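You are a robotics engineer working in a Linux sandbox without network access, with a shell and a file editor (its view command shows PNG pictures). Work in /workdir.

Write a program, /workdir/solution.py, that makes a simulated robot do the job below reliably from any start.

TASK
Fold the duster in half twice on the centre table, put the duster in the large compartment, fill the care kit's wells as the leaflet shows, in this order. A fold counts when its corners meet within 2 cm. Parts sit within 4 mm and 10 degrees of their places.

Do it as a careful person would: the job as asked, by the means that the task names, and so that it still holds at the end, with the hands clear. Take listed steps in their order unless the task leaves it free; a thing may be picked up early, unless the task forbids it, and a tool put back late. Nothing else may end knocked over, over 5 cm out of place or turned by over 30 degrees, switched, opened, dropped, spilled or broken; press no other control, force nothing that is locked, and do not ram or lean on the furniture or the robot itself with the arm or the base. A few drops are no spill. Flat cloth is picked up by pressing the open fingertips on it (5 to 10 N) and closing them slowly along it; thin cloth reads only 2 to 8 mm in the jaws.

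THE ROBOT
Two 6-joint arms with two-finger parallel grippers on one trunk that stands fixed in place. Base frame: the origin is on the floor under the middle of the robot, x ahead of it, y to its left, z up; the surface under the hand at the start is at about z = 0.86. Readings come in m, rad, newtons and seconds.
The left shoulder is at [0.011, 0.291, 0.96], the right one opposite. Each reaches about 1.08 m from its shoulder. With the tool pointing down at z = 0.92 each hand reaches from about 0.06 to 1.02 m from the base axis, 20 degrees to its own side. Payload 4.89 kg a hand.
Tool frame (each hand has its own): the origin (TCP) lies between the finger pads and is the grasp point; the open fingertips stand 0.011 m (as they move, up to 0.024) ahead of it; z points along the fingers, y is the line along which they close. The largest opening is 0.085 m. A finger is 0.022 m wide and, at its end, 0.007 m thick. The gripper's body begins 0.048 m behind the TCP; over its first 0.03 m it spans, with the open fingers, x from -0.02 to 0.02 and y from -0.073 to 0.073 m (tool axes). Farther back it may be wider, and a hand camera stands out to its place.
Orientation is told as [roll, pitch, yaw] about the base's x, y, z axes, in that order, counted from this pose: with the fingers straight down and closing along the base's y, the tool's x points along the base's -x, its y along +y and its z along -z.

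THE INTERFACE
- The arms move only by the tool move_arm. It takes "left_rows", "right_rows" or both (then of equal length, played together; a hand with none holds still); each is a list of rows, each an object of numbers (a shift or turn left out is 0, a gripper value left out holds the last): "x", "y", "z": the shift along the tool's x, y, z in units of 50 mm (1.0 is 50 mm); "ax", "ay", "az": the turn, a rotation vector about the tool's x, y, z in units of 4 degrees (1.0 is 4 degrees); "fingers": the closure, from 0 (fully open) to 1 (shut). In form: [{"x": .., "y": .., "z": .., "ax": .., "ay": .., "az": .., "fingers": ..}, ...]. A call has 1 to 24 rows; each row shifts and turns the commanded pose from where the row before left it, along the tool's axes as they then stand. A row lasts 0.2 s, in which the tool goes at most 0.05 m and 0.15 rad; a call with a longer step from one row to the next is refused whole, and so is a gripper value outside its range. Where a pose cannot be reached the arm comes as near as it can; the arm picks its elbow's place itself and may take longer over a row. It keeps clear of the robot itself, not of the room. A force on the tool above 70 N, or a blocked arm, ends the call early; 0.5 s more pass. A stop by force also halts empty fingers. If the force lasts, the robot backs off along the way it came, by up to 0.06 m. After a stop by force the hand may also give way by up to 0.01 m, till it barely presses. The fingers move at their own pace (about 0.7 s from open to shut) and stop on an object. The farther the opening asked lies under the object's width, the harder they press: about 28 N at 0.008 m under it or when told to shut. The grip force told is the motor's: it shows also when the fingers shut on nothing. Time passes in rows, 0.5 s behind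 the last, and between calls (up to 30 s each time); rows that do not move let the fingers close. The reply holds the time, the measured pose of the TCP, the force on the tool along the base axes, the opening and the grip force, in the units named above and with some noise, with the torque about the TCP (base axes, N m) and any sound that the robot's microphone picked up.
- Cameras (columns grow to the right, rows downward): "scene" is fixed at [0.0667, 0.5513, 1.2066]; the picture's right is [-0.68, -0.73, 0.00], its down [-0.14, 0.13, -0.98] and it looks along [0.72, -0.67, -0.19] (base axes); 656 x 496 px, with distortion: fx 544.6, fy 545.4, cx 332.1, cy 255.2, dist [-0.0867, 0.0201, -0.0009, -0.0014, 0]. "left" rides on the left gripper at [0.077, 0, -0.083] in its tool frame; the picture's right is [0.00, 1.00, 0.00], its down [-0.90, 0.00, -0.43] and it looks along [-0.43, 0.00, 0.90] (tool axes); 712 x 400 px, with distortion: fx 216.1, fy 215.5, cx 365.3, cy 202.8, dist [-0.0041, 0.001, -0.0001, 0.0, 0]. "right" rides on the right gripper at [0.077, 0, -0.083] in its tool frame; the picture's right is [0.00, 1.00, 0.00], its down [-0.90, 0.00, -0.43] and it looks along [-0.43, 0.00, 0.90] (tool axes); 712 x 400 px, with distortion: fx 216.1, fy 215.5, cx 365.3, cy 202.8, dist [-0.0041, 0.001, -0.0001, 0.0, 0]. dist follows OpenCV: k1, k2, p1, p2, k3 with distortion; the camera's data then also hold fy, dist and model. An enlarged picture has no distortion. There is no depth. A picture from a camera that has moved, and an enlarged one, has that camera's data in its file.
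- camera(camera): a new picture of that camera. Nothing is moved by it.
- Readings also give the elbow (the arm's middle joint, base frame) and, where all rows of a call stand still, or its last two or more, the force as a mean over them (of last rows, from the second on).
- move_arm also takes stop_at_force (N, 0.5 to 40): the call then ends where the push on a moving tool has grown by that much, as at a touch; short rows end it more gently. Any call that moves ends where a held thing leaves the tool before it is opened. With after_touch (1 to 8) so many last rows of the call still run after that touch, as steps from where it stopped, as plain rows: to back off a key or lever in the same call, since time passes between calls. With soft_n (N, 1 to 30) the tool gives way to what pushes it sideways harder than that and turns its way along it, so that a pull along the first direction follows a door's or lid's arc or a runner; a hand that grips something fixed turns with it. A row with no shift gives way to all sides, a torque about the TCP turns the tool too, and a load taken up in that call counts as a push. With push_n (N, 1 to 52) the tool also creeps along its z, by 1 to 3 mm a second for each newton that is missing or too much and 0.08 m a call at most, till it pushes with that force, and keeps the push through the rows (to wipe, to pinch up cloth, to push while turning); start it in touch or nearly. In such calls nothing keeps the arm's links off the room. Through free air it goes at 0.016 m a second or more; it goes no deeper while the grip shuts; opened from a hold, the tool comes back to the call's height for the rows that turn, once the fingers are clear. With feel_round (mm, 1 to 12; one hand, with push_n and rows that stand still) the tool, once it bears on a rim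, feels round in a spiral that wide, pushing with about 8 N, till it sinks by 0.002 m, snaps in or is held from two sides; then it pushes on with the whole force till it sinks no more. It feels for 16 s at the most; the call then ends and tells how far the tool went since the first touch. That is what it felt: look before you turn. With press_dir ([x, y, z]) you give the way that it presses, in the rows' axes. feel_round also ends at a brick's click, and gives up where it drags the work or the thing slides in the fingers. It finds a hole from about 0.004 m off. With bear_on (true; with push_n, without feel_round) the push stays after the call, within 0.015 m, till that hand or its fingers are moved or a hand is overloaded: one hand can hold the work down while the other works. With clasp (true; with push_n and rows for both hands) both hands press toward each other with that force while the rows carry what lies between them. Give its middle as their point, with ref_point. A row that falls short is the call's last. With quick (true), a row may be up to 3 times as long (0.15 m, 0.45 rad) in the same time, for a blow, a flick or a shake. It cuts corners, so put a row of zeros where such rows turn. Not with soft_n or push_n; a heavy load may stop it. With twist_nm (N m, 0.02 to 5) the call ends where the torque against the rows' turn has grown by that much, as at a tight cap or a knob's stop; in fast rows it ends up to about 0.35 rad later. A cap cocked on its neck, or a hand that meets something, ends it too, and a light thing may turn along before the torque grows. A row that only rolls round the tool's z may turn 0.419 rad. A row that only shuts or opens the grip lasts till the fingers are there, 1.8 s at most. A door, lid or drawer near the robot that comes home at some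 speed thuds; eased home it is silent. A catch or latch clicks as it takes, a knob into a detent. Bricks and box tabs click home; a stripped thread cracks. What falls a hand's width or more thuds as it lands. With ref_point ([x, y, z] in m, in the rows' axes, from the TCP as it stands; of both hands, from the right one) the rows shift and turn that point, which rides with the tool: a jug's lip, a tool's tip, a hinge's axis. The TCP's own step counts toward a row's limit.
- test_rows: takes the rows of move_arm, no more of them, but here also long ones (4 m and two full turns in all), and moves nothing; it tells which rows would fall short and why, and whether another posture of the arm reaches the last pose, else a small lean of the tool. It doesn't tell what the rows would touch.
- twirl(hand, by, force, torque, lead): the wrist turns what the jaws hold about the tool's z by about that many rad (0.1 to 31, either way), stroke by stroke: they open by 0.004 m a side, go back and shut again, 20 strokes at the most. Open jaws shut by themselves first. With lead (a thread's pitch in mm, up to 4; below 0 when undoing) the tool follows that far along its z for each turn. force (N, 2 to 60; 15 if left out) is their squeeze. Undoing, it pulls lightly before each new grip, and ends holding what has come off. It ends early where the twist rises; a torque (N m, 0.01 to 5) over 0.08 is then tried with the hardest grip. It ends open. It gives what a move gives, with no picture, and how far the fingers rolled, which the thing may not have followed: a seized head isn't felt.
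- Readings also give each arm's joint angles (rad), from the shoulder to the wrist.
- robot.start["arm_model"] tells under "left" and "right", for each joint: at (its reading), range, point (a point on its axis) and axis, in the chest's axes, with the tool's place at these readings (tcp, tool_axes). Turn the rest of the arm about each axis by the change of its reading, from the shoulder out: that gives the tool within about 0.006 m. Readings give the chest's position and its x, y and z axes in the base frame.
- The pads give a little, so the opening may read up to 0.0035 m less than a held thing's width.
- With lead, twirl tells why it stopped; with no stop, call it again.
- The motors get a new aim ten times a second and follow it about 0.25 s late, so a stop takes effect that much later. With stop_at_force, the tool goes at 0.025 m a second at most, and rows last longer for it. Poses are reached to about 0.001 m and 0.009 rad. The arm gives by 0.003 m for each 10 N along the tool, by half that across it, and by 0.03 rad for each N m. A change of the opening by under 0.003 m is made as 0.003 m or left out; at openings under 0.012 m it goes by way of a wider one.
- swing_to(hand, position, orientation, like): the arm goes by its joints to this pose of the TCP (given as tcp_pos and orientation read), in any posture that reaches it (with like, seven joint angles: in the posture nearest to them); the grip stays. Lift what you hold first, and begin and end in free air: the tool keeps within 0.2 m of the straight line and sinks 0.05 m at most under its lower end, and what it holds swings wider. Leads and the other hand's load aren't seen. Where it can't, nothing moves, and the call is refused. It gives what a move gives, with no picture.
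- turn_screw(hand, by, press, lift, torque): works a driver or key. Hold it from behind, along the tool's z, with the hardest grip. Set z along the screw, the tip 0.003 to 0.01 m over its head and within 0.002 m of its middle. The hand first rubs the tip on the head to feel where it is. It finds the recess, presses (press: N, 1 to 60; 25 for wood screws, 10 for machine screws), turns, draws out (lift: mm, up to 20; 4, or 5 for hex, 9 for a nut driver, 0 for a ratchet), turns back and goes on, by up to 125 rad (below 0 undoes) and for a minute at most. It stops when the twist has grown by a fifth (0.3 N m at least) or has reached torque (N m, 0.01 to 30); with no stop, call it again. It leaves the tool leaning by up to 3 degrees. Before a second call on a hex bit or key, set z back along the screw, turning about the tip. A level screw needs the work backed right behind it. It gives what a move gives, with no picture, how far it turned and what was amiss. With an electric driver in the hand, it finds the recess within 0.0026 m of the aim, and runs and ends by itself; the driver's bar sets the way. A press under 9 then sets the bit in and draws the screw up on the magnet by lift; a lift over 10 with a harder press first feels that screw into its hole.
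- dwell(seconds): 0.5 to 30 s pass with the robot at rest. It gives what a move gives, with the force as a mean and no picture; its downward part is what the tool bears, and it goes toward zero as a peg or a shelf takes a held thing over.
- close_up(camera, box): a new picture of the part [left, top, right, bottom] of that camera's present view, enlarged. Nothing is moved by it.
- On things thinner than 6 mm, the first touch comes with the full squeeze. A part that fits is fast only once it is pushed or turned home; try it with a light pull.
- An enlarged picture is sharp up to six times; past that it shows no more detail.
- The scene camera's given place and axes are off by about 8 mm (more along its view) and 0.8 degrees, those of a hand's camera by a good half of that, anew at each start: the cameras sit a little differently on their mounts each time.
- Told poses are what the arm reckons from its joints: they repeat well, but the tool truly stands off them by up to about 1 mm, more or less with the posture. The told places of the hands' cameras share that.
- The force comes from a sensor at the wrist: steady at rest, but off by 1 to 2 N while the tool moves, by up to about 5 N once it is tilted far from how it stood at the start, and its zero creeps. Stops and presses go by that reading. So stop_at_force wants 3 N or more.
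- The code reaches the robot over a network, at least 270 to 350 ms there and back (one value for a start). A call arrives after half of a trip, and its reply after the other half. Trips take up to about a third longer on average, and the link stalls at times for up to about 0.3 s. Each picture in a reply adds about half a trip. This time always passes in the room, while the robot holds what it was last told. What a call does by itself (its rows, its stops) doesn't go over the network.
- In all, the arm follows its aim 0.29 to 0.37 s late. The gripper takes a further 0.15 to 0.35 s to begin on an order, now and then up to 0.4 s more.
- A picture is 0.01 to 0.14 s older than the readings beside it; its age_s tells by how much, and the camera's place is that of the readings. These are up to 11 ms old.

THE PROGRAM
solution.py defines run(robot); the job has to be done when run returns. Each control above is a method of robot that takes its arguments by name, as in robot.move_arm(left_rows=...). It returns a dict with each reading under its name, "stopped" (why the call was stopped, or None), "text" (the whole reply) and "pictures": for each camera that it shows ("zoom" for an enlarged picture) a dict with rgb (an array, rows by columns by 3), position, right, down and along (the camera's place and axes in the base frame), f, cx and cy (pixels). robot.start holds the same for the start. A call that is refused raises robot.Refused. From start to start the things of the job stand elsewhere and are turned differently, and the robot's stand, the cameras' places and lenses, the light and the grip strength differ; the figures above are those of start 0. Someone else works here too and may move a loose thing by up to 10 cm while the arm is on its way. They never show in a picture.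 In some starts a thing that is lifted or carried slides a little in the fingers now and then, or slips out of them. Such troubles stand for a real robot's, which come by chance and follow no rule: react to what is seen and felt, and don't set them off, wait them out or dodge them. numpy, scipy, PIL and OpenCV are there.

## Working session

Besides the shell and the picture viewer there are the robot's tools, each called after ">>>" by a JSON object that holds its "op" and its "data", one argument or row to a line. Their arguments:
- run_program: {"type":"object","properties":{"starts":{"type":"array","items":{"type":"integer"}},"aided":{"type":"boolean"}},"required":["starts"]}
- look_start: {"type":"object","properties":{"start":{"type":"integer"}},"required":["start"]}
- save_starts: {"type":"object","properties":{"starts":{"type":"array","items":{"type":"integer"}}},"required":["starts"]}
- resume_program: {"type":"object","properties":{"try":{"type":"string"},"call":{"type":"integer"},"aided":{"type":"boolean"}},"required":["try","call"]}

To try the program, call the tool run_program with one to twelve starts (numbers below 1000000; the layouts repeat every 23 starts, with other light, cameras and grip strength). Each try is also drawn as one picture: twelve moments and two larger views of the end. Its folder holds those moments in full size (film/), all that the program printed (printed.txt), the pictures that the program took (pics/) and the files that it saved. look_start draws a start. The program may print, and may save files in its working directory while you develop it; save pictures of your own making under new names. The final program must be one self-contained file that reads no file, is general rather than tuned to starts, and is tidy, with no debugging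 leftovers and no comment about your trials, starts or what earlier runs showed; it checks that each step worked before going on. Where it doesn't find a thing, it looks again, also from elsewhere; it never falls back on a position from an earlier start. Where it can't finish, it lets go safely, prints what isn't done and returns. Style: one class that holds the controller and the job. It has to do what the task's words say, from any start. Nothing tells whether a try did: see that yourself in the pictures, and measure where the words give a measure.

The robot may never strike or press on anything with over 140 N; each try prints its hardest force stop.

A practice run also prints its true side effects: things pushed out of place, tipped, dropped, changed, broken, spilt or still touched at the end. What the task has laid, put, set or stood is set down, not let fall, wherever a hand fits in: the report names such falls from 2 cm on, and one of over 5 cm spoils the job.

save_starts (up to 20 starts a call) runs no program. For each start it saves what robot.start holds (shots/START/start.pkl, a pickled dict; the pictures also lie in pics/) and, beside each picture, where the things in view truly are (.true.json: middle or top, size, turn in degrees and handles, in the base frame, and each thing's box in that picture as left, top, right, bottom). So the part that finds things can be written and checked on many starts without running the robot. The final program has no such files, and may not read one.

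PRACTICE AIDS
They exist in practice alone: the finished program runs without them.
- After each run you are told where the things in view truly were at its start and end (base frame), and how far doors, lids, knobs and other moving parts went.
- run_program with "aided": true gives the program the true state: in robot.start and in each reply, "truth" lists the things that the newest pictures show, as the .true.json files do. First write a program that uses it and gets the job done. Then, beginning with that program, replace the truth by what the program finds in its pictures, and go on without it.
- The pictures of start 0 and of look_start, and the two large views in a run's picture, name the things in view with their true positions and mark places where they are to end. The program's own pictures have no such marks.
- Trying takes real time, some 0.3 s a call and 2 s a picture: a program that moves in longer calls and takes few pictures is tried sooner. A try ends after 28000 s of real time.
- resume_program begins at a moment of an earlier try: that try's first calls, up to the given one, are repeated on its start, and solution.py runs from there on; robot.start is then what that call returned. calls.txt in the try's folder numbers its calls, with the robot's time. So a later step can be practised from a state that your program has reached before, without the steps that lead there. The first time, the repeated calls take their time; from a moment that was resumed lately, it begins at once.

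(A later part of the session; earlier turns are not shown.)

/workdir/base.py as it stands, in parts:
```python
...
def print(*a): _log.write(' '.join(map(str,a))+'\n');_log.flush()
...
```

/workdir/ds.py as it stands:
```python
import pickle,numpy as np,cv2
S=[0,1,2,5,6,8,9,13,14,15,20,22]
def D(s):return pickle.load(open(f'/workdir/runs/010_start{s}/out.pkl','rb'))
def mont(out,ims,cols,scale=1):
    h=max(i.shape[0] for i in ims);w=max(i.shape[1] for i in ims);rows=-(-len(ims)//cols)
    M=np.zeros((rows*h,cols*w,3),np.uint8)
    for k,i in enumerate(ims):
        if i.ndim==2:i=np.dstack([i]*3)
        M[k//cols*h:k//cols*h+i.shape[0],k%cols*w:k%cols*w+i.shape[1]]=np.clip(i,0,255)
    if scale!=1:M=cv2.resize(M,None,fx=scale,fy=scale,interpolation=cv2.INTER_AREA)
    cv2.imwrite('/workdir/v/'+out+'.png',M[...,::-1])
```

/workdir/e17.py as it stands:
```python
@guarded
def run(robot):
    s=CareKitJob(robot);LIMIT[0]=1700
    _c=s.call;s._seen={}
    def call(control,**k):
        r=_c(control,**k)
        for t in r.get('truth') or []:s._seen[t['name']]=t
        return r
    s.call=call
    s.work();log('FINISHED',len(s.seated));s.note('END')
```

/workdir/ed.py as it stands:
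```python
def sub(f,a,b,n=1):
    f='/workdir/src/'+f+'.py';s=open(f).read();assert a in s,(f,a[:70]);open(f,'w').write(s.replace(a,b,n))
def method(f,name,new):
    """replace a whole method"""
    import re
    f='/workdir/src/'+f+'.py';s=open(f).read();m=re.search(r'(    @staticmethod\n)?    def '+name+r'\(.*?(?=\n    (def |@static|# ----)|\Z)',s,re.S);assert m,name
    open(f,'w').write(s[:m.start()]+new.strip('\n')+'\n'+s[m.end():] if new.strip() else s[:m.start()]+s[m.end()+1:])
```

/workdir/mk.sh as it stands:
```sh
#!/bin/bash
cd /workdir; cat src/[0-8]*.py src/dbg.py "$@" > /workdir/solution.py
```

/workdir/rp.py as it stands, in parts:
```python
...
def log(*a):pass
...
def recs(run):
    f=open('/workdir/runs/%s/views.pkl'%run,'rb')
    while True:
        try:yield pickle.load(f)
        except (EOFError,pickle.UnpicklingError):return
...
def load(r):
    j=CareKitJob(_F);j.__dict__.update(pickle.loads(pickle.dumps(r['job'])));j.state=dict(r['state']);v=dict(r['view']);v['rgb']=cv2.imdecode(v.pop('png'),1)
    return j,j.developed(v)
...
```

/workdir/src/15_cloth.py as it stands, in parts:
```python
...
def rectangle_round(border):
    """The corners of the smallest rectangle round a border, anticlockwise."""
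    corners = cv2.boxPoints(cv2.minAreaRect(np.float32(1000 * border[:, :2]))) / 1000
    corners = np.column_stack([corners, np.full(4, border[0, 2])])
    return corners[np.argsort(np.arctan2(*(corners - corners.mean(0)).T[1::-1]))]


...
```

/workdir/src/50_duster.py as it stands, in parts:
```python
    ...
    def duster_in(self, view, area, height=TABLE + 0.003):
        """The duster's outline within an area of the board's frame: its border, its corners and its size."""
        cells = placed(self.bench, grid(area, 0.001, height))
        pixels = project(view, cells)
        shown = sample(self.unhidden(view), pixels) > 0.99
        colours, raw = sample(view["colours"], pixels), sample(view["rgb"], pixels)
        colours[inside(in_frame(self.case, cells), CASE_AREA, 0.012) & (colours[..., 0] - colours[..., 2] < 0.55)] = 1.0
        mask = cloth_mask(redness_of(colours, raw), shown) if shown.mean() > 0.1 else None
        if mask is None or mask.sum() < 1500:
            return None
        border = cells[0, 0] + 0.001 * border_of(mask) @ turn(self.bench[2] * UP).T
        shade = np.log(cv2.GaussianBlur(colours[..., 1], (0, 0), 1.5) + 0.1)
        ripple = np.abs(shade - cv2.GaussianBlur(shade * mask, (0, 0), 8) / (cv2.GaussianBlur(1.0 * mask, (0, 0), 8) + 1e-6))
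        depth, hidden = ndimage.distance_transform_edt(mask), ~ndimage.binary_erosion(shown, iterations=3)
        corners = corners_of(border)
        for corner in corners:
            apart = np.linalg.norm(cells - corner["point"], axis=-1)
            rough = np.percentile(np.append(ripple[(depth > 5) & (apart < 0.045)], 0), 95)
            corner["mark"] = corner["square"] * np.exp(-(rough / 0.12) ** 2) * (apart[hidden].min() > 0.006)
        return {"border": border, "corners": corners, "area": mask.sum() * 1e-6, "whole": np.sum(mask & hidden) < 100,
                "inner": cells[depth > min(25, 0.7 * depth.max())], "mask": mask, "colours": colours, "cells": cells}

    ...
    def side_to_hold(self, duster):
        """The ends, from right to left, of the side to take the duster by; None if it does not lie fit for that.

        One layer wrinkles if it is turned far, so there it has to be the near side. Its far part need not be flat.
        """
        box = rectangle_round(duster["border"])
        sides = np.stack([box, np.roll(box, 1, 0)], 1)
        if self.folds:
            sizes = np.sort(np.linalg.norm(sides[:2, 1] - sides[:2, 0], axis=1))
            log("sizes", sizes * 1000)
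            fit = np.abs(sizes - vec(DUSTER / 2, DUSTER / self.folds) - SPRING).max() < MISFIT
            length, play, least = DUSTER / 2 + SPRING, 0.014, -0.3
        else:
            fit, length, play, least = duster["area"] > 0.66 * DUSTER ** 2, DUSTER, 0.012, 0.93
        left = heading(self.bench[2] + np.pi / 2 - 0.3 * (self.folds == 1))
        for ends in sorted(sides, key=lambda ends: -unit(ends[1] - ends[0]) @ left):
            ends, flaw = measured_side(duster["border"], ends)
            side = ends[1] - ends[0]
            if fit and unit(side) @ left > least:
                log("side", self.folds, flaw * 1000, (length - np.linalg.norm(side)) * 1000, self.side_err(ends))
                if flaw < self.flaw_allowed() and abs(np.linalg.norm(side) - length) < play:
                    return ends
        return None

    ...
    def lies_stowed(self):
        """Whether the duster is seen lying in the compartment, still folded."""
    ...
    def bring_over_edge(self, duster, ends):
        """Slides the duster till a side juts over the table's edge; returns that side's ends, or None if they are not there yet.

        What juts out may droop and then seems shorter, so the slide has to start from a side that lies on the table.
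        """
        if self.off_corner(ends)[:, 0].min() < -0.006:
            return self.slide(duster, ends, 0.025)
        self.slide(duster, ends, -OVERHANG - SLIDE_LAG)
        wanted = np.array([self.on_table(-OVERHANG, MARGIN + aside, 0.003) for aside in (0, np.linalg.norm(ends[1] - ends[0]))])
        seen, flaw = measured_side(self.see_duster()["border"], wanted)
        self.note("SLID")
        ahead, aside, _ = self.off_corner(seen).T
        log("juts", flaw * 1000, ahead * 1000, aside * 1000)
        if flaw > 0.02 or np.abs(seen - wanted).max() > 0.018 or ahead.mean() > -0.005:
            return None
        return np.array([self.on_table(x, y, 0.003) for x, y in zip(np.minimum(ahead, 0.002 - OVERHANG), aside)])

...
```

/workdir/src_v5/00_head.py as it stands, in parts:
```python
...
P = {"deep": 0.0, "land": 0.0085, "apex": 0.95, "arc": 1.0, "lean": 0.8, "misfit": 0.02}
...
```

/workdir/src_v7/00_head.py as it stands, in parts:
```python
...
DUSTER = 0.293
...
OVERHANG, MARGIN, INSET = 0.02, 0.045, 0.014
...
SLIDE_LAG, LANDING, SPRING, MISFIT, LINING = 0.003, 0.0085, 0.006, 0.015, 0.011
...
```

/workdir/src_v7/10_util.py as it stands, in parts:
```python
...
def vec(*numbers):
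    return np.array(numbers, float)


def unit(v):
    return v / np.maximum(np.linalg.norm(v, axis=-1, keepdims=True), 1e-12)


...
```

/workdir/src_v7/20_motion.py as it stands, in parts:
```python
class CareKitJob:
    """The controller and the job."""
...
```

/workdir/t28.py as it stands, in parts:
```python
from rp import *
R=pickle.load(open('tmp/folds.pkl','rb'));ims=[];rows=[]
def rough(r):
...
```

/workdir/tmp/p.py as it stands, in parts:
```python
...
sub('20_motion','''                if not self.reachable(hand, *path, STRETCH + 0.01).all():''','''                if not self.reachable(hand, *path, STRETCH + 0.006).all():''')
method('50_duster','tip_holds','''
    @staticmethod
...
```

```bash
cd /workdir; cat > tmp/b.py <<'E'
from rp import *
R=pickle.load(open('tmp/folds.pkl','rb'));rows=[]
for k in('f1','f2','stowed'):
  print(k);o=[]
  for r in sorted(R,key=lambda r:-r['gap']):
    if r['kind']!=k:continue
    box=rectangle_round(r['d']['border']);s=np.linalg.norm(box[1:3]-box[:2],axis=1);u=unit(box[1]-box[0])
    if abs(u[0])<.7:s=s[::-1]
    C=r['C']
    if k=='f1':C=C[np.argsort(C[:,1])];off=[int(1000*abs(P[0,0]-P[1,0])) for P in(C[:2],C[2:])]
    else:off=(np.ptp(C[:,:2],axis=0)*1000).astype(int).tolist()
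    o.append('%d%s:%d,%d'%(r['gap']*1000,str(off).replace(' ',''),*(s*1000)))
  print('  '.join(o))
E
PYTHONPATH=.:$PYTHONPATH python3 tmp/b.py; for d in runs/02[89]_start*; do grep -A4 -E "^ *[0-9]+ SLID " $d/log.txt | grep -E "SLID |juts|clamped" | tr '\n' ' ' | python3 -c "
import sys,re
s=sys.stdin.read()
for m in re.finditer(r'SLID ([\d.]+) (.*?) \|.*?juts \S+ \[(.*?)\].*?clamped [\d.]+ (.*?) \|',s):
    f=lambda t:[tuple(map(int,c)) for c in re.findall(r'\((-?\d+),(-?\d+),(-?\d+)\)',t)]
    if float(m.group(1))>.8:
        a,b=[sorted(sorted(f(m.group(i)))[:2],key=lambda c:c[1]) for i in(2,4)]
        print('$d'[7:8]+'$d'[14:],'seen',[round(float(x)) for x in m.group(3).split(',')],'slid',[(c[0],c[2]) for c in a],'clamped',[(c[0],c[2]) for c in b])
"; done
```

```text
f1
39[6,31]:148,299  21[0,1]:152,302  20[7,8]:147,304  15[1,12]:151,302  15[1,8]:150,305  14[8,13]:155,307  12[8,2]:151,305  12[2,12]:154,307  11[8,2]:150,302  10[0,6]:149,303  10[0,3]:152,302  9[0,6]:152,303  9[8,7]:151,306  9[0,8]:152,303  9[2,2]:151,302  9[0,5]:152,303  8[7,2]:151,305  7[7,1]:152,302  7[1,4]:149,303  6[1,2]:151,302  6[1,3]:153,304  4[0,0]:151,301  4[2,3]:151,303  4[1,1]:152,301  4[1,2]:150,304  3[2,3]:151,303
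f2
23[10,5]:152,155  21[7,19]:155,155  21[9,13]:150,156  17[4,10]:152,156  16[14,9]:155,159  15[7,12]:154,157  15[4,5]:151,157  14[2,12]:152,156  14[7,11]:154,156  13[6,9]:153,157  12[6,4]:153,158  12[3,4]:152,155  12[0,3]:151,157  11[4,3]:152,156  11[3,4]:152,157  11[3,5]:152,155  10[3,5]:152,157  9[7,8]:153,159  9[8,6]:154,156  9[5,3]:151,156  9[5,4]:153,157  9[2,3]:152,156  8[5,5]:154,155  8[1,1]:150,154
stowed
21[14,4]:148,152  17[7,16]:154,154  16[9,10]:149,152  14[4,5]:148,152  13[6,7]:148,149  13[8,3]:149,150  13[8,4]:149,154  13[6,6]:150,153  12[7,9]:148,152  12[11,7]:153,150  12[6,9]:149,154  11[5,3]:145,150  11[6,3]:146,152  11[5,2]:147,151  11[8,4]:149,151  11[9,7]:154,149  10[4,3]:148,152  10[9,3]:149,149  9[7,4]:149,153  9[5,2]:147,152  9[7,5]:148,151  8[5,2]:149,153  7[2,6]:149,153
847 seen [-16, -20] slid [(-19, -16), (-18, 7)] clamped [(-20, 15), (-18, 12)]
849 seen [-15, -21] slid [(-19, -8), (-17, 5)] clamped [(-22, 18), (-17, 12)]
851 seen [-16, -11] slid [(-20, -4), (-7, 0)] clamped [(-20, 17), (-9, 9)]
852 seen [-13, -21] slid [(-19, -10), (-16, 7)] clamped [(-23, 19), (-15, 12)]
853 seen [-17, -17] slid [(-17, 4), (-10, 10)] clamped [(-19, 17), (-12, 7)]
858 seen [-19, -20] slid [(-17, -2), (-15, 7)] clamped [(-17, 14), (-15, 10)]
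861 seen [-19, -17] slid [(-19, 2), (-19, -6)] clamped [(-21, 16), (-20, 20)]
862 seen [-16, -18] slid [(-16, -15), (-16, 3)] clamped [(-19, 14), (-15, 10)]
863 seen [-15, -14] slid [(-16, -7), (-15, -12)] clamped [(-18, 14), (-20, 20)]
864 seen [-13, -20] slid [(-13, -8), (-19, 3)] clamped [(-17, 12), (-16, 10)]
867 seen [-14, -11] slid [(-15, -8), (-13, -7)] clamped [(-18, 17), (-15, 11)]
947 seen [-16, -18] slid [(-19, -18), (-15, 7)] clamped [(-9, 8), (-15, 11)]
954 seen [-17, -16] slid [(-17, -6), (-15, -3)] clamped [(-18, 13), (-15, 13)]
966 seen [-18, -18] slid [(-14, -10), (-15, 6)] clamped [(-19, 16), (-14, 12)]
969 seen [-16, -18] slid [(-18, -8), (-17, -10)] clamped [(-21, 17), (-20, 19)]
970 seen [-17, -18] slid [(-19, -14), (-15, 9)] clamped [(-21, 16), (-17, 13)]
971 seen [-13, -20] slid [(-17, -9), (-21, -2)] clamped [(-21, 18), (-22, 18)]
972 seen [-10, -19] slid [(-18, -6), (-17, 0)] clamped [(-9, 9), (-15, 14)]
972 seen [-52, -35] slid [(-13, -2), (-18, 1)] clamped [(-25, 19), (10, 7)]
972 seen [-55, -10] slid [(-2, -15), (-6, -7)] clamped [(5, 0), (-6, 5)]
972 seen [-15, -17] slid [(-23, 3), (-10, -12)] clamped [(-23, 18), (-14, 15)]
973 seen [-17, -19] slid [(-18, -8), (-14, -5)] clamped [(-21, 18), (-12, 10)]
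974 seen [-9, -8] slid [(-8, 4), (-5, 1)] clamped [(-11, 9), (-6, 6)]
975 seen [-18, -13] slid [(-21, -8), (-14, -9)] clamped [(-24, 19), (-18, 13)]
976 seen [-18, -20] slid [(-19, -5), (-18, 1)] clamped [(-19, 13), (-18, 14)]
977 seen [-18, -14] slid [(-15, 3), (-15, -8)] clamped [(-17, 11), (-17, 17)]
```

```bash
cd /workdir; for d in runs/02[89]_start*; do grep -A4 -E "^ *[0-9]+ SLID " $d/log.txt | grep -E "SLID |juts|clamped" | tr '\n' ' ' | python3 -c "
import sys,re
s=sys.stdin.read()
for m in re.finditer(r'SLID ([\d.]+) (.*?) \|.*?juts \S+ \[(.*?)\].*?clamped [\d.]+ (.*?) \|',s):
    f=lambda t:[tuple(map(int,c)) for c in re.findall(r'\((-?\d+),(-?\d+),(-?\d+)\)',t)]
    if .4<float(m.group(1))<.8:
        a,b=[sorted(sorted(f(m.group(i)))[:2],key=lambda c:c[1]) for i in(2,4)]
        print('$d'[7:8]+'$d'[14:],[round(float(x)) for x in m.group(3).split(',')],[c[0] for c in b],end=' | ')
"; done
```

```text
847 [-20, -20] [-22, -21] | 849 [-19, -20] [-20, -19] | 851 [-19, -18] [-22, -23] | 852 [-20, -19] [-19, -21] | 853 [-22, -17] [-24, -25] | 854 [-10, -12] [-18, -13] | 854 [-14, -18] [-15, -17] | 858 [-18, -19] [-19, -20] | 861 [-19, -19] [-22, -20] | 862 [-23, -23] [-23, -22] | 863 [-23, -19] [-18, -12] | 864 [-18, -19] [-21, -24] | 867 [-19, -19] [-21, -21] | 947 [-19, -21] [-18, -23] | 954 [-18, -20] [-20, -19] | 966 [-21, -21] [-19, -20] | 969 [-16, -18] [-20, -21] | 970 [-18, -18] [-19, -19] | 971 [-17, -17] [-17, -19] | 973 [-13, -18] [-17, -17] | 974 [-19, -19] [-23, -22] | 975 [-15, -20] [-22, -20] | 976 [-20, -19] [-21, -20] | 977 [-19, -22] [-19, -20] | 
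```

```bash
cd /workdir; cat > tmp/a.py <<'E'
from ed import *
sub('50_duster','''zip(np.minimum(ahead, 0.002 - OVERHANG), aside)])''','''zip((ahead - OVERHANG) / 2 + 0.001, aside)])''')
sub('50_duster','''        What juts out may droop and then seems shorter, so the slide has to start from a side that lies on the table.
''','''        What juts out may droop or curl, so its look is only half trusted, and the slide has to start from a side on the table.
''')
sub('50_duster','''"inner": cells[depth > min(25, 0.7 * depth.max())], "mask"''','''"inner": cells[depth > min(25, 0.7 * depth.max())], "wrinkles": cells[(ripple > 0.08) & (depth > 13)], "mask"''')
sub('50_duster','''            fit = np.abs(sizes - vec(DUSTER / 2, DUSTER / self.folds) - SPRING).max() < MISFIT
''','''            dog_eared = any(np.sum(np.linalg.norm(duster["wrinkles"] - corner, axis=1) < 0.06) > 25 for corner in box)
            log("eared", dog_eared)
            fit = not dog_eared and np.abs(sizes - vec(DUSTER / 2, DUSTER / self.folds) - SPRING).max() < MISFIT
''')
E
PYTHONPATH=.:$PYTHONPATH python3 tmp/a.py; ./mk.sh e17.py; cat > tmp/b.py <<'E'
from rp import *
CareKitJob.side_err=lambda *a:''
import multiprocessing as mp
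def one(run):
    o=[]
    for r in recs(run):
        if 'see_duster' in r['by'] and 'bring_over_edge' not in r['by'] and r['job']['folds']:
            j,v=load(r);near,far,right,left=j.zone;d=j.duster_in(v,(near-.05,far,right-.04,left))
            o.append((run[2]+run[9:],int(r['t']),j.folds,j.side_to_hold(d) is not None and d['whole']))
        if 'lies_stowed' in r['by'] and 'look_for_case' not in r['by']:
            j,v=load(r);j.rest=lambda *a:0;j.look_for_case=lambda:0;j.look=lambda *a:v;o.append((run[2]+run[9:],int(r['t']),'st',j.lies_stowed()))
    return o
with mp.Pool(2) as P:R=sum(P.map(one,sorted(p.split('/')[1] for p in glob.glob('runs/02[89]_start*/views.pkl'))),[])
print(len(R),[r for r in R if not r[3]])
E
PYTHONPATH=.:$PYTHONPATH python3 tmp/b.py; cd tmp; PYTHONPATH=..:$PYTHONPATH timeout 100 python3 -c "import solution"; cd ..
```

```text
73 [('947', 279, 1, False), ('972', 1126, 1, False)]
```

>>> {"op": "run_program", "data": {
  "starts": [72,1003,1024,1036,1047,1015,1025,1041,1056,1007,1012,1019],
  "aided": true
}}

```text
start 72: the program ran to its end; ended at 1004 s after 455 calls; force stops 0; side effects: none; picture: runs/033_start72/film.png
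truly, at the start (base frame, m): duster middle [0.721, 0.187, 0.88], its own corners [[0.745, 0.076, 0.861], [0.758, 0.176, 0.861], [0.703, 0.295, 0.861], [0.69, 0.108, 0.866]], 20% lying open; centre table top [1.015, 0.1, 0.86], turned 90.0 degrees; large compartment top [0.779, -0.161, 0.875], turned -90.0 degrees; polish bottle middle [0.634, -0.091, 0.92], turned -128.0 degrees; fret oil bottle middle [0.583, -0.156, 0.901], turned -32.0 degrees; dusting brush middle [0.648, -0.257, 0.906], turned 173.0 degrees; guitar slide middle [0.689, -0.01, 0.899], turned 139.0 degrees; bridge pin tube middle [0.615, -0.371, 0.895], turned -116.0 degrees; lube stick middle [0.71, -0.454, 0.883], turned -13.0 degrees; pick tin middle [0.628, -0.308, 0.887], turned 108.0 degrees; wax pot middle [0.556, -0.406, 0.875], turned -93.0 degrees; packing work board middle [0.745, -0.22, 0.865], turned -90.0 degrees; care kit case middle [0.779, -0.22, 0.883], turned -90.0 degrees
truly, at the end (base frame, m): duster middle [0.77, -0.16, 0.879], its own corners [[0.708, -0.232, 0.886], [0.702, -0.232, 0.883], [0.698, -0.228, 0.882], [0.709, -0.231, 0.884]], 26% lying open; centre table top [1.015, 0.1, 0.86], turned 90.0 degrees; large compartment top [0.772, -0.16, 0.875], turned -90.0 degrees; polish bottle middle [0.844, -0.294, 0.925], turned -174.0 degrees; fret oil bottle middle [0.845, -0.35, 0.916], turned -41.0 degrees; dusting brush middle [0.796, -0.294, 0.911], turned 153.0 degrees; guitar slide middle [0.797, -0.35, 0.904], turned 129.0 degrees; bridge pin tube middle [0.748, -0.295, 0.9], turned -105.0 degrees; lube stick middle [0.75, -0.35, 0.898], turned -3.0 degrees; pick tin middle [0.701, -0.295, 0.892], turned 70.0 degrees; wax pot middle [0.701, -0.351, 0.893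], turned -56.0 degrees; packing work board middle [0.745, -0.22, 0.865], turned -90.0 degrees; care kit case middle [0.773, -0.219, 0.883], turned -90.0 degrees
truly, parts that move: gummed tape dispenser lever turns from 0 (shut) to 40 (open) degrees: -0 at the start, -0 to -0 on the way, -0 at the end; guitar g tuning peg turns from -360 (shut) to 360 (open) degrees: 0 at the start, 0 to 0 on the way, 0 at the end; guitar b tuning peg turns from -360 (shut) to 360 (open) degrees: 0 at the start, 0 to 0 on the way, 0 at the end; guitar high e string slides from 0 (shut) to 4 (open) mm: -0 at the start, -0 to -0 on the way, -0 at the end
Broken off: no clear way for the arm
Done.

start 1003: the program ran to its end; ended at 920 s after 450 calls; force stops 0; side effects: none; picture: runs/033_start1003/film.png
truly, at the start (base frame, m): duster middle [0.717, 0.29, 0.882], its own corners [[0.744, 0.181, 0.861], [0.764, 0.294, 0.861], [0.689, 0.392, 0.861], [0.705, 0.203, 0.866]], 19% lying open; centre table top [1.065, 0.2, 0.86], turned 90.0 degrees; large compartment top [0.829, -0.061, 0.875], turned -90.0 degrees; polish bottle middle [0.683, 0.076, 0.92], turned -90.0 degrees; fret oil bottle middle [0.76, 0.144, 0.873], turned 5.0 degrees; dusting brush middle [0.653, -0.046, 0.906], turned 82.0 degrees; guitar slide middle [0.683, -0.093, 0.899], turned -90.0 degrees; bridge pin tube middle [0.683, -0.146, 0.895], turned -90.0 degrees; lube stick middle [0.664, 0.007, 0.893], turned 167.0 degrees; pick tin middle [0.61, -0.298, 0.878], turned 87.0 degrees; wax pot middle [0.777, -0.316, 0.888], turned -88.0 degrees; packing work board middle [0.795, -0.12, 0.865], turned -90.0 degrees; care kit case middle [0.829, -0.12, 0.883], turned -90.0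 degrees
truly, at the end (base frame, m): duster middle [0.824, -0.064, 0.879], its own corners [[0.752, -0.134, 0.876], [0.752, -0.131, 0.878], [0.751, -0.132, 0.879], [0.756, -0.134, 0.883]], 26% lying open; centre table top [1.065, 0.2, 0.86], turned 90.0 degrees; large compartment top [0.829, -0.061, 0.875], turned -90.0 degrees; polish bottle middle [0.9, -0.196, 0.925], turned -90.0 degrees; fret oil bottle middle [0.901, -0.252, 0.916], turned -174.0 degrees; dusting brush middle [0.853, -0.196, 0.911], turned 62.0 degrees; guitar slide middle [0.852, -0.251, 0.904], turned -71.0 degrees; bridge pin tube middle [0.805, -0.196, 0.9], turned -100.0 degrees; lube stick middle [0.804, -0.252, 0.898], turned 146.0 degrees; pick tin middle [0.757, -0.196, 0.892], turned 151.0 degrees; wax pot middle [0.756, -0.251, 0.893], turned -29.0 degrees
truly, parts that move: gummed tape dispenser lever turns from 0 (shut) to 40 (open) degrees: -0 at the start, -0 to -0 on the way, -0 at the end; guitar g tuning peg turns from -360 (shut) to 360 (open) degrees: 0 at the start, 0 to 0 on the way, 0 at the end; guitar high e string slides from 0 (shut) to 4 (open) mm: -0 at the start, -0 to -0 on the way, -0 at the end
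Done.

start 1024: the program ran to its end; ended at 1059 s after 509 calls; force stops 0; side effects: none; picture: runs/033_start1024/film.png
truly, at the start (base frame, m): duster middle [0.771, 0.232, 0.88], its own corners [[0.761, 0.117, 0.861], [0.814, 0.214, 0.861], [0.797, 0.342, 0.861], [0.703, 0.155, 0.868]], 23% lying open; centre table top [1.065, 0.05, 0.86], turned 90.0 degrees; large compartment top [0.829, -0.211, 0.875], turned -90.0 degrees; polish bottle middle [0.7, 0.023, 0.877], turned 1.0 degrees; fret oil bottle middle [0.634, -0.126, 0.901], turned -124.0 degrees; dusting brush middle [0.762, -0.072, 0.906], turned 41.0 degrees; guitar slide middle [0.653, -0.234, 0.899], turned 42.0 degrees; bridge pin tube middle [0.619, -0.348, 0.871], turned -87.0 degrees; lube stick middle [0.666, -0.172, 0.893], turned -151.0 degrees; pick tin middle [0.683, -0.403, 0.887], turned -90.0 degrees; wax pot middle [0.606, -0.292, 0.875], turned -95.0 degrees; packing work board middle [0.795, -0.27, 0.865], turned -90.0 degrees; care kit case middle [0.829, -0.27, 0.883], turned -90.0 degrees
truly, at the end (base frame, m): duster middle [0.824, -0.213, 0.879], its own corners [[0.751, -0.283, 0.877], [0.751, -0.279, 0.876], [0.759, -0.288, 0.88], [0.754, -0.285, 0.878]], 26% lying open; centre table top [1.065, 0.05, 0.86], turned 90.0 degrees; large compartment top [0.829, -0.211, 0.875], turned -90.0 degrees; polish bottle middle [0.9, -0.346, 0.925], turned -76.0 degrees; fret oil bottle middle [0.901, -0.403, 0.916], turned -144.0 degrees; dusting brush middle [0.853, -0.346, 0.911], turned 31.0 degrees; guitar slide middle [0.853, -0.402, 0.904], turned 32.0 degrees; bridge pin tube middle [0.805, -0.347, 0.9], turned -101.0 degrees; lube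 stick middle [0.804, -0.402, 0.898], turned -171.0 degrees; pick tin middle [0.757, -0.346, 0.892], turned -120.0 degrees; wax pot middle [0.757, -0.402, 0.893], turned -102.0 degrees
truly, parts that move: gummed tape dispenser lever turns from 0 (shut) to 40 (open) degrees: -0 at the start, -0 to -0 on the way, -0 at the end; guitar high e string slides from 0 (shut) to 4 (open) mm: -0 at the start, -0 to -0 on the way, -0 at the end
Done.

start 1036: the program ran to its end; ended at 1193 s after 572 calls; force stops 0; side effects: none; picture: runs/033_start1036/film.png
truly, at the start (base frame, m): duster middle [0.804, 0.312, 0.881], its own corners [[0.822, 0.203, 0.861], [0.844, 0.301, 0.861], [0.805, 0.427, 0.861], [0.772, 0.229, 0.878]], 21% lying open; centre table top [1.115, 0.15, 0.86], turned 90.0 degrees; large compartment top [0.879, -0.111, 0.875], turned -90.0 degrees; polish bottle middle [0.716, -0.038, 0.92], turned -173.0 degrees; fret oil bottle middle [0.788, 0.098, 0.873], turned 1.0 degrees; dusting brush middle [0.712, -0.09, 0.906], turned -180.0 degrees; guitar slide middle [0.707, -0.165, 0.899], turned 19.0 degrees; bridge pin tube middle [0.739, -0.255, 0.895], turned -163.0 degrees; lube stick middle [0.662, -0.124, 0.869], turned 92.0 degrees; pick tin middle [0.681, -0.344, 0.882], turned 60.0 degrees; wax pot middle [0.749, -0.421, 0.875], turned -177.0 degrees; packing work board middle [0.845, -0.17, 0.865], turned -90.0 degrees; care kit case middle [0.879, -0.17, 0.883], turned -90.0 degrees
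truly, at the end (base frame, m): duster middle [0.874, -0.114, 0.879], its own corners [[0.802, -0.183, 0.881], [0.807, -0.185, 0.884], [0.805, -0.184, 0.886], [0.804, -0.184, 0.881]], 26% lying open; centre table top [1.115, 0.15, 0.86], turned 90.0 degrees; large compartment top [0.878, -0.111, 0.875], turned -90.0 degrees; polish bottle middle [0.95, -0.247, 0.925], turned 127.0 degrees; fret oil bottle middle [0.95, -0.302, 0.916], turned 34.0 degrees; dusting brush middle [0.902, -0.246, 0.911], turned 170.0 degrees; guitar slide middle [0.903, -0.302, 0.904], turned 14.0 degrees; bridge pin tube middle [0.855, -0.246, 0.9], turned -163.0 degrees; lube stick middle [0.855, -0.303, 0.898], turned 128.0 degrees; pick tin middle [0.805, -0.248, 0.892], turned 100.0 degrees; wax pot middle [0.806, -0.302, 0.893], turned -11.0 degrees
truly, parts that move: gummed tape dispenser lever turns from 0 (shut) to 40 (open) degrees: -0 at the start, -0 to -0 on the way, -0 at the end
Done.

start 1047: the program ran to its end; ended at 1701 s after 911 calls; force stops 0; side effects: ck duster on the floor; picture: runs/033_start1047/film.png
truly, at the start (base frame, m): duster middle [0.771, 0.233, 0.88], its own corners [[0.761, 0.117, 0.861], [0.814, 0.214, 0.861], [0.797, 0.342, 0.861], [0.703, 0.155, 0.868]], 23% lying open; centre table top [1.065, 0.05, 0.86], turned 90.0 degrees; large compartment top [0.829, -0.211, 0.875], turned -90.0 degrees; polish bottle middle [0.7, 0.023, 0.877], turned 1.0 degrees; fret oil bottle middle [0.634, -0.126, 0.901], turned -124.0 degrees; dusting brush middle [0.762, -0.072, 0.906], turned 41.0 degrees; guitar slide middle [0.653, -0.234, 0.899], turned 42.0 degrees; bridge pin tube middle [0.62, -0.348, 0.871], turned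 -87.0 degrees; lube stick middle [0.666, -0.172, 0.893], turned -151.0 degrees; pick tin middle [0.683, -0.403, 0.887], turned -90.0 degrees; wax pot middle [0.606, -0.291, 0.875], turned -95.0 degrees; packing work board middle [0.795, -0.27, 0.865], turned -90.0 degrees; care kit case middle [0.829, -0.27, 0.883], turned -90.0 degrees
truly, at the end (base frame, m): duster middle [0.57, 0.25, 0.009], its own corners [[0.676, 0.233, 0.005], [0.588, 0.097, 0.014], [0.387, 0.218, 0.001], [0.588, 0.398, 0.002]], 55% lying open; centre table top [1.065, 0.05, 0.86], turned 90.0 degrees; large compartment top [0.829, -0.211, 0.875], turned -90.0 degrees; polish bottle middle [0.683, -0.294, 0.92], turned -46.0 degrees; fret oil bottle middle [0.634, -0.126, 0.901], turned -124.0 degrees; dusting brush middle [0.766, -0.464, 0.906], turned 21.0 degrees; guitar slide middle [0.653, -0.234, 0.899], turned 42.0 degrees; bridge pin tube middle [0.62, -0.348, 0.871], turned -87.0 degrees; lube stick middle [0.666, -0.172, 0.893], turned -151.0 degrees; pick tin middle [0.683, -0.403, 0.887], turned -90.0 degrees; wax pot middle [0.606, -0.291, 0.875], turned -95.0 degrees
truly, parts that move: gummed tape dispenser lever turns from 0 (shut) to 40 (open) degrees: -0 at the start, -0 to -0 on the way, -0 at the end
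Broken off: the duster would not lie right
Broken off: the duster would not lie right

start 1015: the program ran to its end; ended at 854 s after 432 calls; force stops 0; side effects: none; picture: runs/033_start1015/film.png
truly, at the start (base frame, m): duster middle [0.721, 0.187, 0.88], its own corners [[0.745, 0.075, 0.861], [0.758, 0.176, 0.861], [0.703, 0.295, 0.861], [0.69, 0.108, 0.866]], 20% lying open; centre table top [1.015, 0.1, 0.86], turned 90.0 degrees; large compartment top [0.779, -0.161, 0.875], turned -90.0 degrees; polish bottle middle [0.634, -0.091, 0.92], turned -128.0 degrees; fret oil bottle middle [0.583, -0.156, 0.901], turned -32.0 degrees; dusting brush middle [0.648, -0.257, 0.906], turned 173.0 degrees; guitar slide middle [0.689, -0.01, 0.899], turned 139.0 degrees; bridge pin tube middle [0.615, -0.371, 0.895], turned -116.0 degrees; lube stick middle [0.71, -0.454, 0.883], turned -13.0 degrees; pick tin middle [0.628, -0.308, 0.887], turned 108.0 degrees; wax pot middle [0.556, -0.406, 0.875], turned -93.0 degrees; packing work board middle [0.745, -0.22, 0.865], turned -90.0 degrees; care kit case middle [0.779, -0.22, 0.883], turned -90.0 degrees
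truly, at the end (base frame, m): duster middle [0.775, -0.163, 0.879], its own corners [[0.703, -0.233, 0.878], [0.708, -0.231, 0.884], [0.704, -0.232, 0.881], [0.703, -0.231, 0.88]], 26% lying open; centre table top [1.015, 0.1, 0.86], turned 90.0 degrees; large compartment top [0.779, -0.161, 0.875], turned -90.0 degrees; polish bottle middle [0.85, -0.296, 0.925], turned -178.0 degrees; fret oil bottle middle [0.851, -0.353, 0.916], turned -42.0 degrees; dusting brush middle [0.803, -0.297, 0.911], turned 152.0 degrees; guitar slide middle [0.803, -0.352, 0.904], turned 99.0 degrees; bridge pin tube middle [0.754, -0.296, 0.9], turned -106.0 degrees; lube stick middle [0.755, -0.352, 0.898], turned -3.0 degrees; pick tin middle [0.706, -0.297, 0.892], turned 68.0 degrees; wax pot middle [0.706, -0.352, 0.893], turned -56.0 degrees; packing work board middle [0.745, -0.22, 0.865], turned -90.0 degrees
truly, parts that move: gummed tape dispenser lever turns from 0 (shut) to 40 (open) degrees: -0 at the start, -0 to -0 on the way, -0 at the end; guitar b tuning peg turns from -360 (shut) to 360 (open) degrees: 0 at the start, 0 to 0 on the way, 0 at the end; guitar g tuning peg turns from -360 (shut) to 360 (open) degrees: 0 at the start, 0 to 0 on the way, 0 at the end; guitar high e string slides from 0 (shut) to 4 (open) mm: -0 at the start, -0 to -0 on the way, -0 at the end
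Done.

start 1025: the program ran to its end; ended at 1090 s after 519 calls; force stops 0; side effects: none; picture: runs/033_start1025/film.png
truly, at the start (base frame, m): duster middle [0.822, 0.185, 0.88], its own corners [[0.86, 0.074, 0.861], [0.867, 0.189, 0.861], [0.826, 0.291, 0.861], [0.777, 0.105, 0.861]], 22% lying open; centre table top [1.065, 0.1, 0.86], turned 90.0 degrees; large compartment top [0.829, -0.161, 0.875], turned -90.0 degrees; polish bottle middle [0.651, 0.081, 0.877], turned 180.0 degrees; fret oil bottle middle [0.649, -0.058, 0.911], turned -129.0 degrees; dusting brush middle [0.668, -0.161, 0.906], turned 139.0 degrees; guitar slide middle [0.679, -0.306, 0.899], turned -125.0 degrees; bridge pin tube middle [0.685, -0.454, 0.885], turned -68.0 degrees; lube stick middle [0.622, -0.252, 0.869], turned 87.0 degrees; pick tin middle [0.667, -0.396, 0.887], turned -136.0 degrees; wax pot middle [0.768, -0.486, 0.875], turned 178.0 degrees
truly, at the end (base frame, m): duster middle [0.833, -0.062, 0.879], its own corners [[0.768, -0.139, 0.878], [0.774, -0.144, 0.876], [0.771, -0.139, 0.883], [0.771, -0.136, 0.88]], 27% lying open; centre table top [1.065, 0.1, 0.86], turned 90.0 degrees; large compartment top [0.838, -0.064, 0.875], turned -85.0 degrees; polish bottle middle [0.92, -0.193, 0.925], turned 24.0 degrees; fret oil bottle middle [0.924, -0.248, 0.916], turned -136.0 degrees; dusting brush middle [0.873, -0.196, 0.911], turned 129.0 degrees; guitar slide middle [0.877, -0.252, 0.904], turned -125.0 degrees; bridge pin tube middle [0.824, -0.201, 0.9], turned -58.0 degrees; lube stick middle [0.83, -0.256, 0.898], turned 11.0 degrees; pick tin middle [0.777, -0.205, 0.892], turned -156.0 degrees; wax pot middle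 [0.781, -0.26, 0.893], turned 168.0 degrees
truly, parts that move: gummed tape dispenser lever turns from 0 (shut) to 40 (open) degrees: -0 at the start, -0 to -0 on the way, -0 at the end; guitar g tuning peg turns from -360 (shut) to 360 (open) degrees: 0 at the start, 0 to 0 on the way, 0 at the end; guitar high e string slides from 0 (shut) to 4 (open) mm: -0 at the start, -0 to -0 on the way, -0 at the end
Done.

start 1041: the program ran to its end; ended at 1238 s after 612 calls; force stops 0; side effects: none; picture: runs/033_start1041/film.png
truly, at the start (base frame, m): duster middle [0.714, 0.224, 0.882], its own corners [[0.764, 0.128, 0.861], [0.762, 0.239, 0.861], [0.674, 0.313, 0.861], [0.706, 0.146, 0.862]], 21% lying open; centre table top [1.015, 0.1, 0.86], turned 90.0 degrees; large compartment top [0.779, -0.161, 0.875], turned -90.0 degrees; polish bottle middle [0.668, 0.071, 0.877], turned 0.0 degrees; fret oil bottle middle [0.731, -0.022, 0.911], turned 151.0 degrees; dusting brush middle [0.63, -0.081, 0.906], turned -19.0 degrees; guitar slide middle [0.697, -0.431, 0.899], turned 61.0 degrees; bridge pin tube middle [0.563, -0.162, 0.871], turned -95.0 degrees; lube stick middle [0.588, -0.114, 0.883], turned 127.0 degrees; pick tin middle [0.564, -0.355, 0.878], turned -91.0 degrees; wax pot middle [0.554, -0.229, 0.875], turned 96.0 degrees; packing work board middle [0.745, -0.22, 0.865], turned -90.0 degrees; care kit case middle [0.779, -0.22, 0.883], turned -90.0 degrees
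truly, at the end (base frame, m): duster middle [0.773, -0.164, 0.879], its own corners [[0.697, -0.232, 0.876], [0.706, -0.232, 0.89], [0.703, -0.234, 0.882], [0.695, -0.225, 0.88]], 26% lying open; centre table top [1.015, 0.1, 0.86], turned 90.0 degrees; large compartment top [0.78, -0.161, 0.875], turned -90.0 degrees; polish bottle middle [0.851, -0.296, 0.925], turned -157.0 degrees; fret oil bottle middle [0.851, -0.351, 0.916], turned -6.0 degrees; dusting brush middle [0.805, -0.295, 0.911], turned -39.0 degrees; guitar slide middle [0.803, -0.351, 0.904], turned 71.0 degrees; bridge pin tube middle [0.755, -0.295, 0.9], turned -57.0 degrees; lube stick middle [0.755, -0.351, 0.898], turned 118.0 degrees; pick tin middle [0.707, -0.296, 0.892], turned -132.0 degrees; wax pot middle [0.707, -0.351, 0.893], turned 78.0 degrees; packing work board middle [0.745, -0.22, 0.865], turned -90.0 degrees
truly, parts that move: gummed tape dispenser lever turns from 0 (shut) to 40 (open) degrees: -0 at the start, -0 to -0 on the way, -0 at the end; guitar high e string slides from 0 (shut) to 4 (open) mm: -0 at the start, -0 to -0 on the way, -0 at the end
Done.

start 1056: the program ran to its end; ended at 1224 s after 529 calls; force stops 0; side effects: none; picture: runs/033_start1056/film.png
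truly, at the start (base frame, m): duster middle [0.706, 0.252, 0.882], its own corners [[0.671, 0.142, 0.861], [0.744, 0.218, 0.861], [0.753, 0.353, 0.861], [0.657, 0.2, 0.861]], 18% lying open; centre table top [1.015, 0.1, 0.86], turned 90.0 degrees; large compartment top [0.779, -0.161, 0.875], turned -90.0 degrees; polish bottle middle [0.598, -0.014, 0.92], turned 68.0 degrees; fret oil bottle middle [0.714, -0.018, 0.911], turned -43.0 degrees; dusting brush middle [0.63, -0.083, 0.906], turned 53.0 degrees; guitar slide middle [0.598, -0.182, 0.899], turned -8.0 degrees; bridge pin tube middle [0.57, -0.293, 0.871], turned 90.0 degrees; lube stick middle [0.642, -0.34, 0.893], turned 75.0 degrees; pick tin middle [0.712, -0.432, 0.887], turned 6.0 degrees; wax pot middle [0.615, -0.435, 0.888], turned 83.0 degrees; packing work board middle [0.745, -0.22, 0.865], turned -90.0 degrees
truly, at the end (base frame, m): duster middle [0.777, -0.164, 0.879], its own corners [[0.701, -0.229, 0.882], [0.708, -0.226, 0.884], [0.705, -0.233, 0.876], [0.704, -0.232, 0.877]], 27% lying open; centre table top [1.015, 0.1, 0.86], turned 90.0 degrees; large compartment top [0.779, -0.161, 0.875], turned -90.0 degrees; polish bottle middle [0.85, -0.296, 0.925], turned -12.0 degrees; fret oil bottle middle [0.851, -0.352, 0.916], turned -62.0 degrees; dusting brush middle [0.803, -0.295, 0.911], turned 33.0 degrees; guitar slide middle [0.803, -0.352, 0.904], turned -18.0 degrees; bridge pin tube middle [0.755, -0.296, 0.9], turned 55.0 degrees; lube stick middle [0.754, -0.351, 0.898], turned 76.0 degrees; pick tin middle [0.707, -0.296, 0.892], turned -24.0 degrees; wax pot middle [0.707, -0.352, 0.893], turned 93.0 degrees; packing work board middle [0.745, -0.22, 0.865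], turned -90.0 degrees
truly, parts that move: gummed tape dispenser lever turns from 0 (shut) to 40 (open) degrees: -0 at the start, -0 to -0 on the way, -0 at the end; guitar high e string slides from 0 (shut) to 4 (open) mm: -0 at the start, -0 to -0 on the way, -0 at the end
Done.

start 1007: the program ran to its end; ended at 774 s after 396 calls; force stops 0; side effects: none; picture: runs/033_start1007/film.png
truly, at the start (base frame, m): duster middle [0.732, 0.224, 0.883], its own corners [[0.788, 0.129, 0.861], [0.77, 0.244, 0.861], [0.697, 0.314, 0.861], [0.736, 0.16, 0.867]], 19% lying open; centre table top [1.015, 0.1, 0.86], turned 90.0 degrees; large compartment top [0.779, -0.161, 0.875], turned -90.0 degrees; polish bottle middle [0.637, -0.004, 0.92], turned -62.0 degrees; fret oil bottle middle [0.633, -0.084, 0.911], turned -90.0 degrees; dusting brush middle [0.707, -0.414, 0.906], turned -119.0 degrees; guitar slide middle [0.613, -0.169, 0.899], turned -104.0 degrees; bridge pin tube middle [0.616, -0.281, 0.895], turned -81.0 degrees; lube stick middle [0.707, -0.022, 0.893], turned 15.0 degrees; pick tin middle [0.633, -0.353, 0.887], turned -90.0 degrees; wax pot middle [0.606, -0.403, 0.888], turned 177.0 degrees; packing work board middle [0.745, -0.22, 0.865], turned -90.0 degrees; care kit case middle [0.779, -0.22, 0.883], turned -90.0 degrees
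truly, at the end (base frame, m): duster middle [0.771, -0.164, 0.879], its own corners [[0.697, -0.235, 0.876], [0.707, -0.233, 0.885], [0.699, -0.231, 0.881], [0.7, -0.231, 0.88]], 27% lying open; centre table top [1.015, 0.1, 0.86], turned 90.0 degrees; large compartment top [0.779, -0.161, 0.875], turned -90.0 degrees; polish bottle middle [0.85, -0.295, 0.925], turned -82.0 degrees; fret oil bottle middle [0.85, -0.352, 0.916], turned -110.0 degrees; dusting brush middle [0.802, -0.296, 0.911], turned -109.0 degrees; guitar slide middle [0.804, -0.353, 0.904], turned -114.0 degrees; bridge pin tube middle [0.754, -0.297, 0.9], turned -81.0 degrees; lube stick middle [0.754, -0.353, 0.898], turned 5.0 degrees; pick tin middle [0.706, -0.296, 0.892], turned -120.0 degrees; wax pot middle [0.706, -0.353, 0.893], turned 157.0 degrees; packing work board middle [0.745, -0.22, 0.865], turned -90.0 degrees
truly, parts that move: gummed tape dispenser lever turns from 0 (shut) to 40 (open) degrees: -0 at the start, -0 to -0 on the way, -0 at the end; guitar high e string slides from 0 (shut) to 4 (open) mm: -0 at the start, -0 to -0 on the way, -0 at the end
Done.

start 1012: the program ran to its end; ended at 1702 s after 814 calls; force stops 0; side effects: ck picks is still touched; picture: runs/033_start1012/film.png
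truly, at the start (base frame, m): duster middle [0.785, 0.208, 0.88], its own corners [[0.81, 0.099, 0.861], [0.827, 0.204, 0.861], [0.791, 0.311, 0.861], [0.749, 0.122, 0.868]], 21% lying open; centre table top [1.015, 0.1, 0.86], turned 90.0 degrees; large compartment top [0.779, -0.161, 0.875], turned -90.0 degrees; polish bottle middle [0.607, -0.033, 0.92], turned 64.0 degrees; fret oil bottle middle [0.626, -0.224, 0.911], turned 81.0 degrees; dusting brush middle [0.584, -0.189, 0.896], turned 15.0 degrees; guitar slide middle [0.687, 0.051, 0.872], turned 0.0 degrees; bridge pin tube middle [0.629, -0.179, 0.895], turned 129.0 degrees; lube stick middle [0.574, -0.296, 0.869], turned 86.0 degrees; pick tin middle [0.633, -0.353, 0.887], turned -90.0 degrees; wax pot middle [0.606, -0.437, 0.888], turned -54.0 degrees; packing work board middle [0.745, -0.22, 0.865], turned -90.0 degrees; care kit case middle [0.779, -0.22, 0.883], turned -90.0 degrees
truly, at the end (base frame, m): duster middle [0.78, -0.165, 0.879], its own corners [[0.707, -0.234, 0.876], [0.712, -0.231, 0.887], [0.709, -0.234, 0.882], [0.708, -0.233, 0.881]], 27% lying open; centre table top [1.015, 0.1, 0.86], turned 90.0 degrees; large compartment top [0.783, -0.162, 0.875], turned -91.0 degrees; polish bottle middle [0.853, -0.297, 0.925], turned -16.0 degrees; fret oil bottle middle [0.852, -0.354, 0.916], turned 131.0 degrees; dusting brush middle [0.807, -0.297, 0.911], turned 6.0 degrees; guitar slide middle [0.805, -0.353, 0.904], turned -124.0 degrees; bridge pin tube middle [0.758, -0.296, 0.9], turned 119.0 degrees; lube stick middle [0.757, -0.353, 0.898], turned 148.0 degrees; pick tin middle [0.633, -0.354, 0.917], turned -90.0 degrees; wax pot middle [0.709, -0.352, 0.893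], turned -44.0 degrees; care kit case middle [0.783, -0.221, 0.883], turned -91.0 degrees; packing work board middle [0.745, -0.22, 0.865], turned -90.0 degrees
truly, parts that move: gummed tape dispenser lever turns from 0 (shut) to 40 (open) degrees: -0 at the start, -0 to -0 on the way, -0 at the end; guitar high e string slides from 0 (shut) to 4 (open) mm: -0 at the start, -0 to -0 on the way, -0 at the end

start 1019: the program ran to its end; ended at 1108 s after 489 calls; force stops 0; side effects: none; picture: runs/033_start1019/film.png
truly, at the start (base frame, m): duster middle [0.884, 0.284, 0.883], its own corners [[0.87, 0.176, 0.861], [0.928, 0.256, 0.861], [0.911, 0.379, 0.861], [0.819, 0.235, 0.861]], 18% lying open; centre table top [1.115, 0.15, 0.86], turned 90.0 degrees; large compartment top [0.879, -0.111, 0.875], turned -90.0 degrees; polish bottle middle [0.733, 0.026, 0.92], turned -90.0 degrees; fret oil bottle middle [0.681, -0.196, 0.901], turned -124.0 degrees; dusting brush middle [0.711, -0.076, 0.906], turned 20.0 degrees; guitar slide middle [0.729, -0.309, 0.899], turned 88.0 degrees; bridge pin tube middle [0.719, -0.034, 0.895], turned 0.0 degrees; lube stick middle [0.775, -0.382, 0.893], turned 38.0 degrees; pick tin middle [0.733, -0.26, 0.887], turned -114.0 degrees; wax pot middle [0.679, -0.363, 0.875], turned -92.0 degrees
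truly, at the end (base frame, m): duster middle [0.873, -0.115, 0.879], its own corners [[0.804, -0.183, 0.884], [0.801, -0.187, 0.876], [0.801, -0.185, 0.88], [0.799, -0.179, 0.882]], 26% lying open; centre table top [1.115, 0.15, 0.86], turned 90.0 degrees; large compartment top [0.879, -0.111, 0.875], turned -90.0 degrees; polish bottle middle [0.95, -0.246, 0.925], turned -120.0 degrees; fret oil bottle middle [0.95, -0.303, 0.916], turned -133.0 degrees; dusting brush middle [0.902, -0.246, 0.911], turned -20.0 degrees; guitar slide middle [0.902, -0.302, 0.904], turned 38.0 degrees; bridge pin tube middle [0.854, -0.246, 0.9], turned -19.0 degrees; lube stick middle [0.855, -0.303, 0.898], turned 48.0 degrees; pick tin middle [0.807, -0.247, 0.892], turned -74.0 degrees; wax pot middle [0.807, -0.301, 0.893], turned -80.0 degrees
truly, parts that move: gummed tape dispenser lever turns from 0 (shut) to 40 (open) degrees: -0 at the start, -0 to -0 on the way, -0 at the end; guitar g tuning peg turns from -360 (shut) to 360 (open) degrees: 0 at the start, 0 to 0 on the way, 0 at the end; guitar high e string slides from 0 (shut) to 4 (open) mm: -0 at the start, -0 to -0 on the way, -0 at the end
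Broken off: the arm was stopped: out of reach
Done.
```

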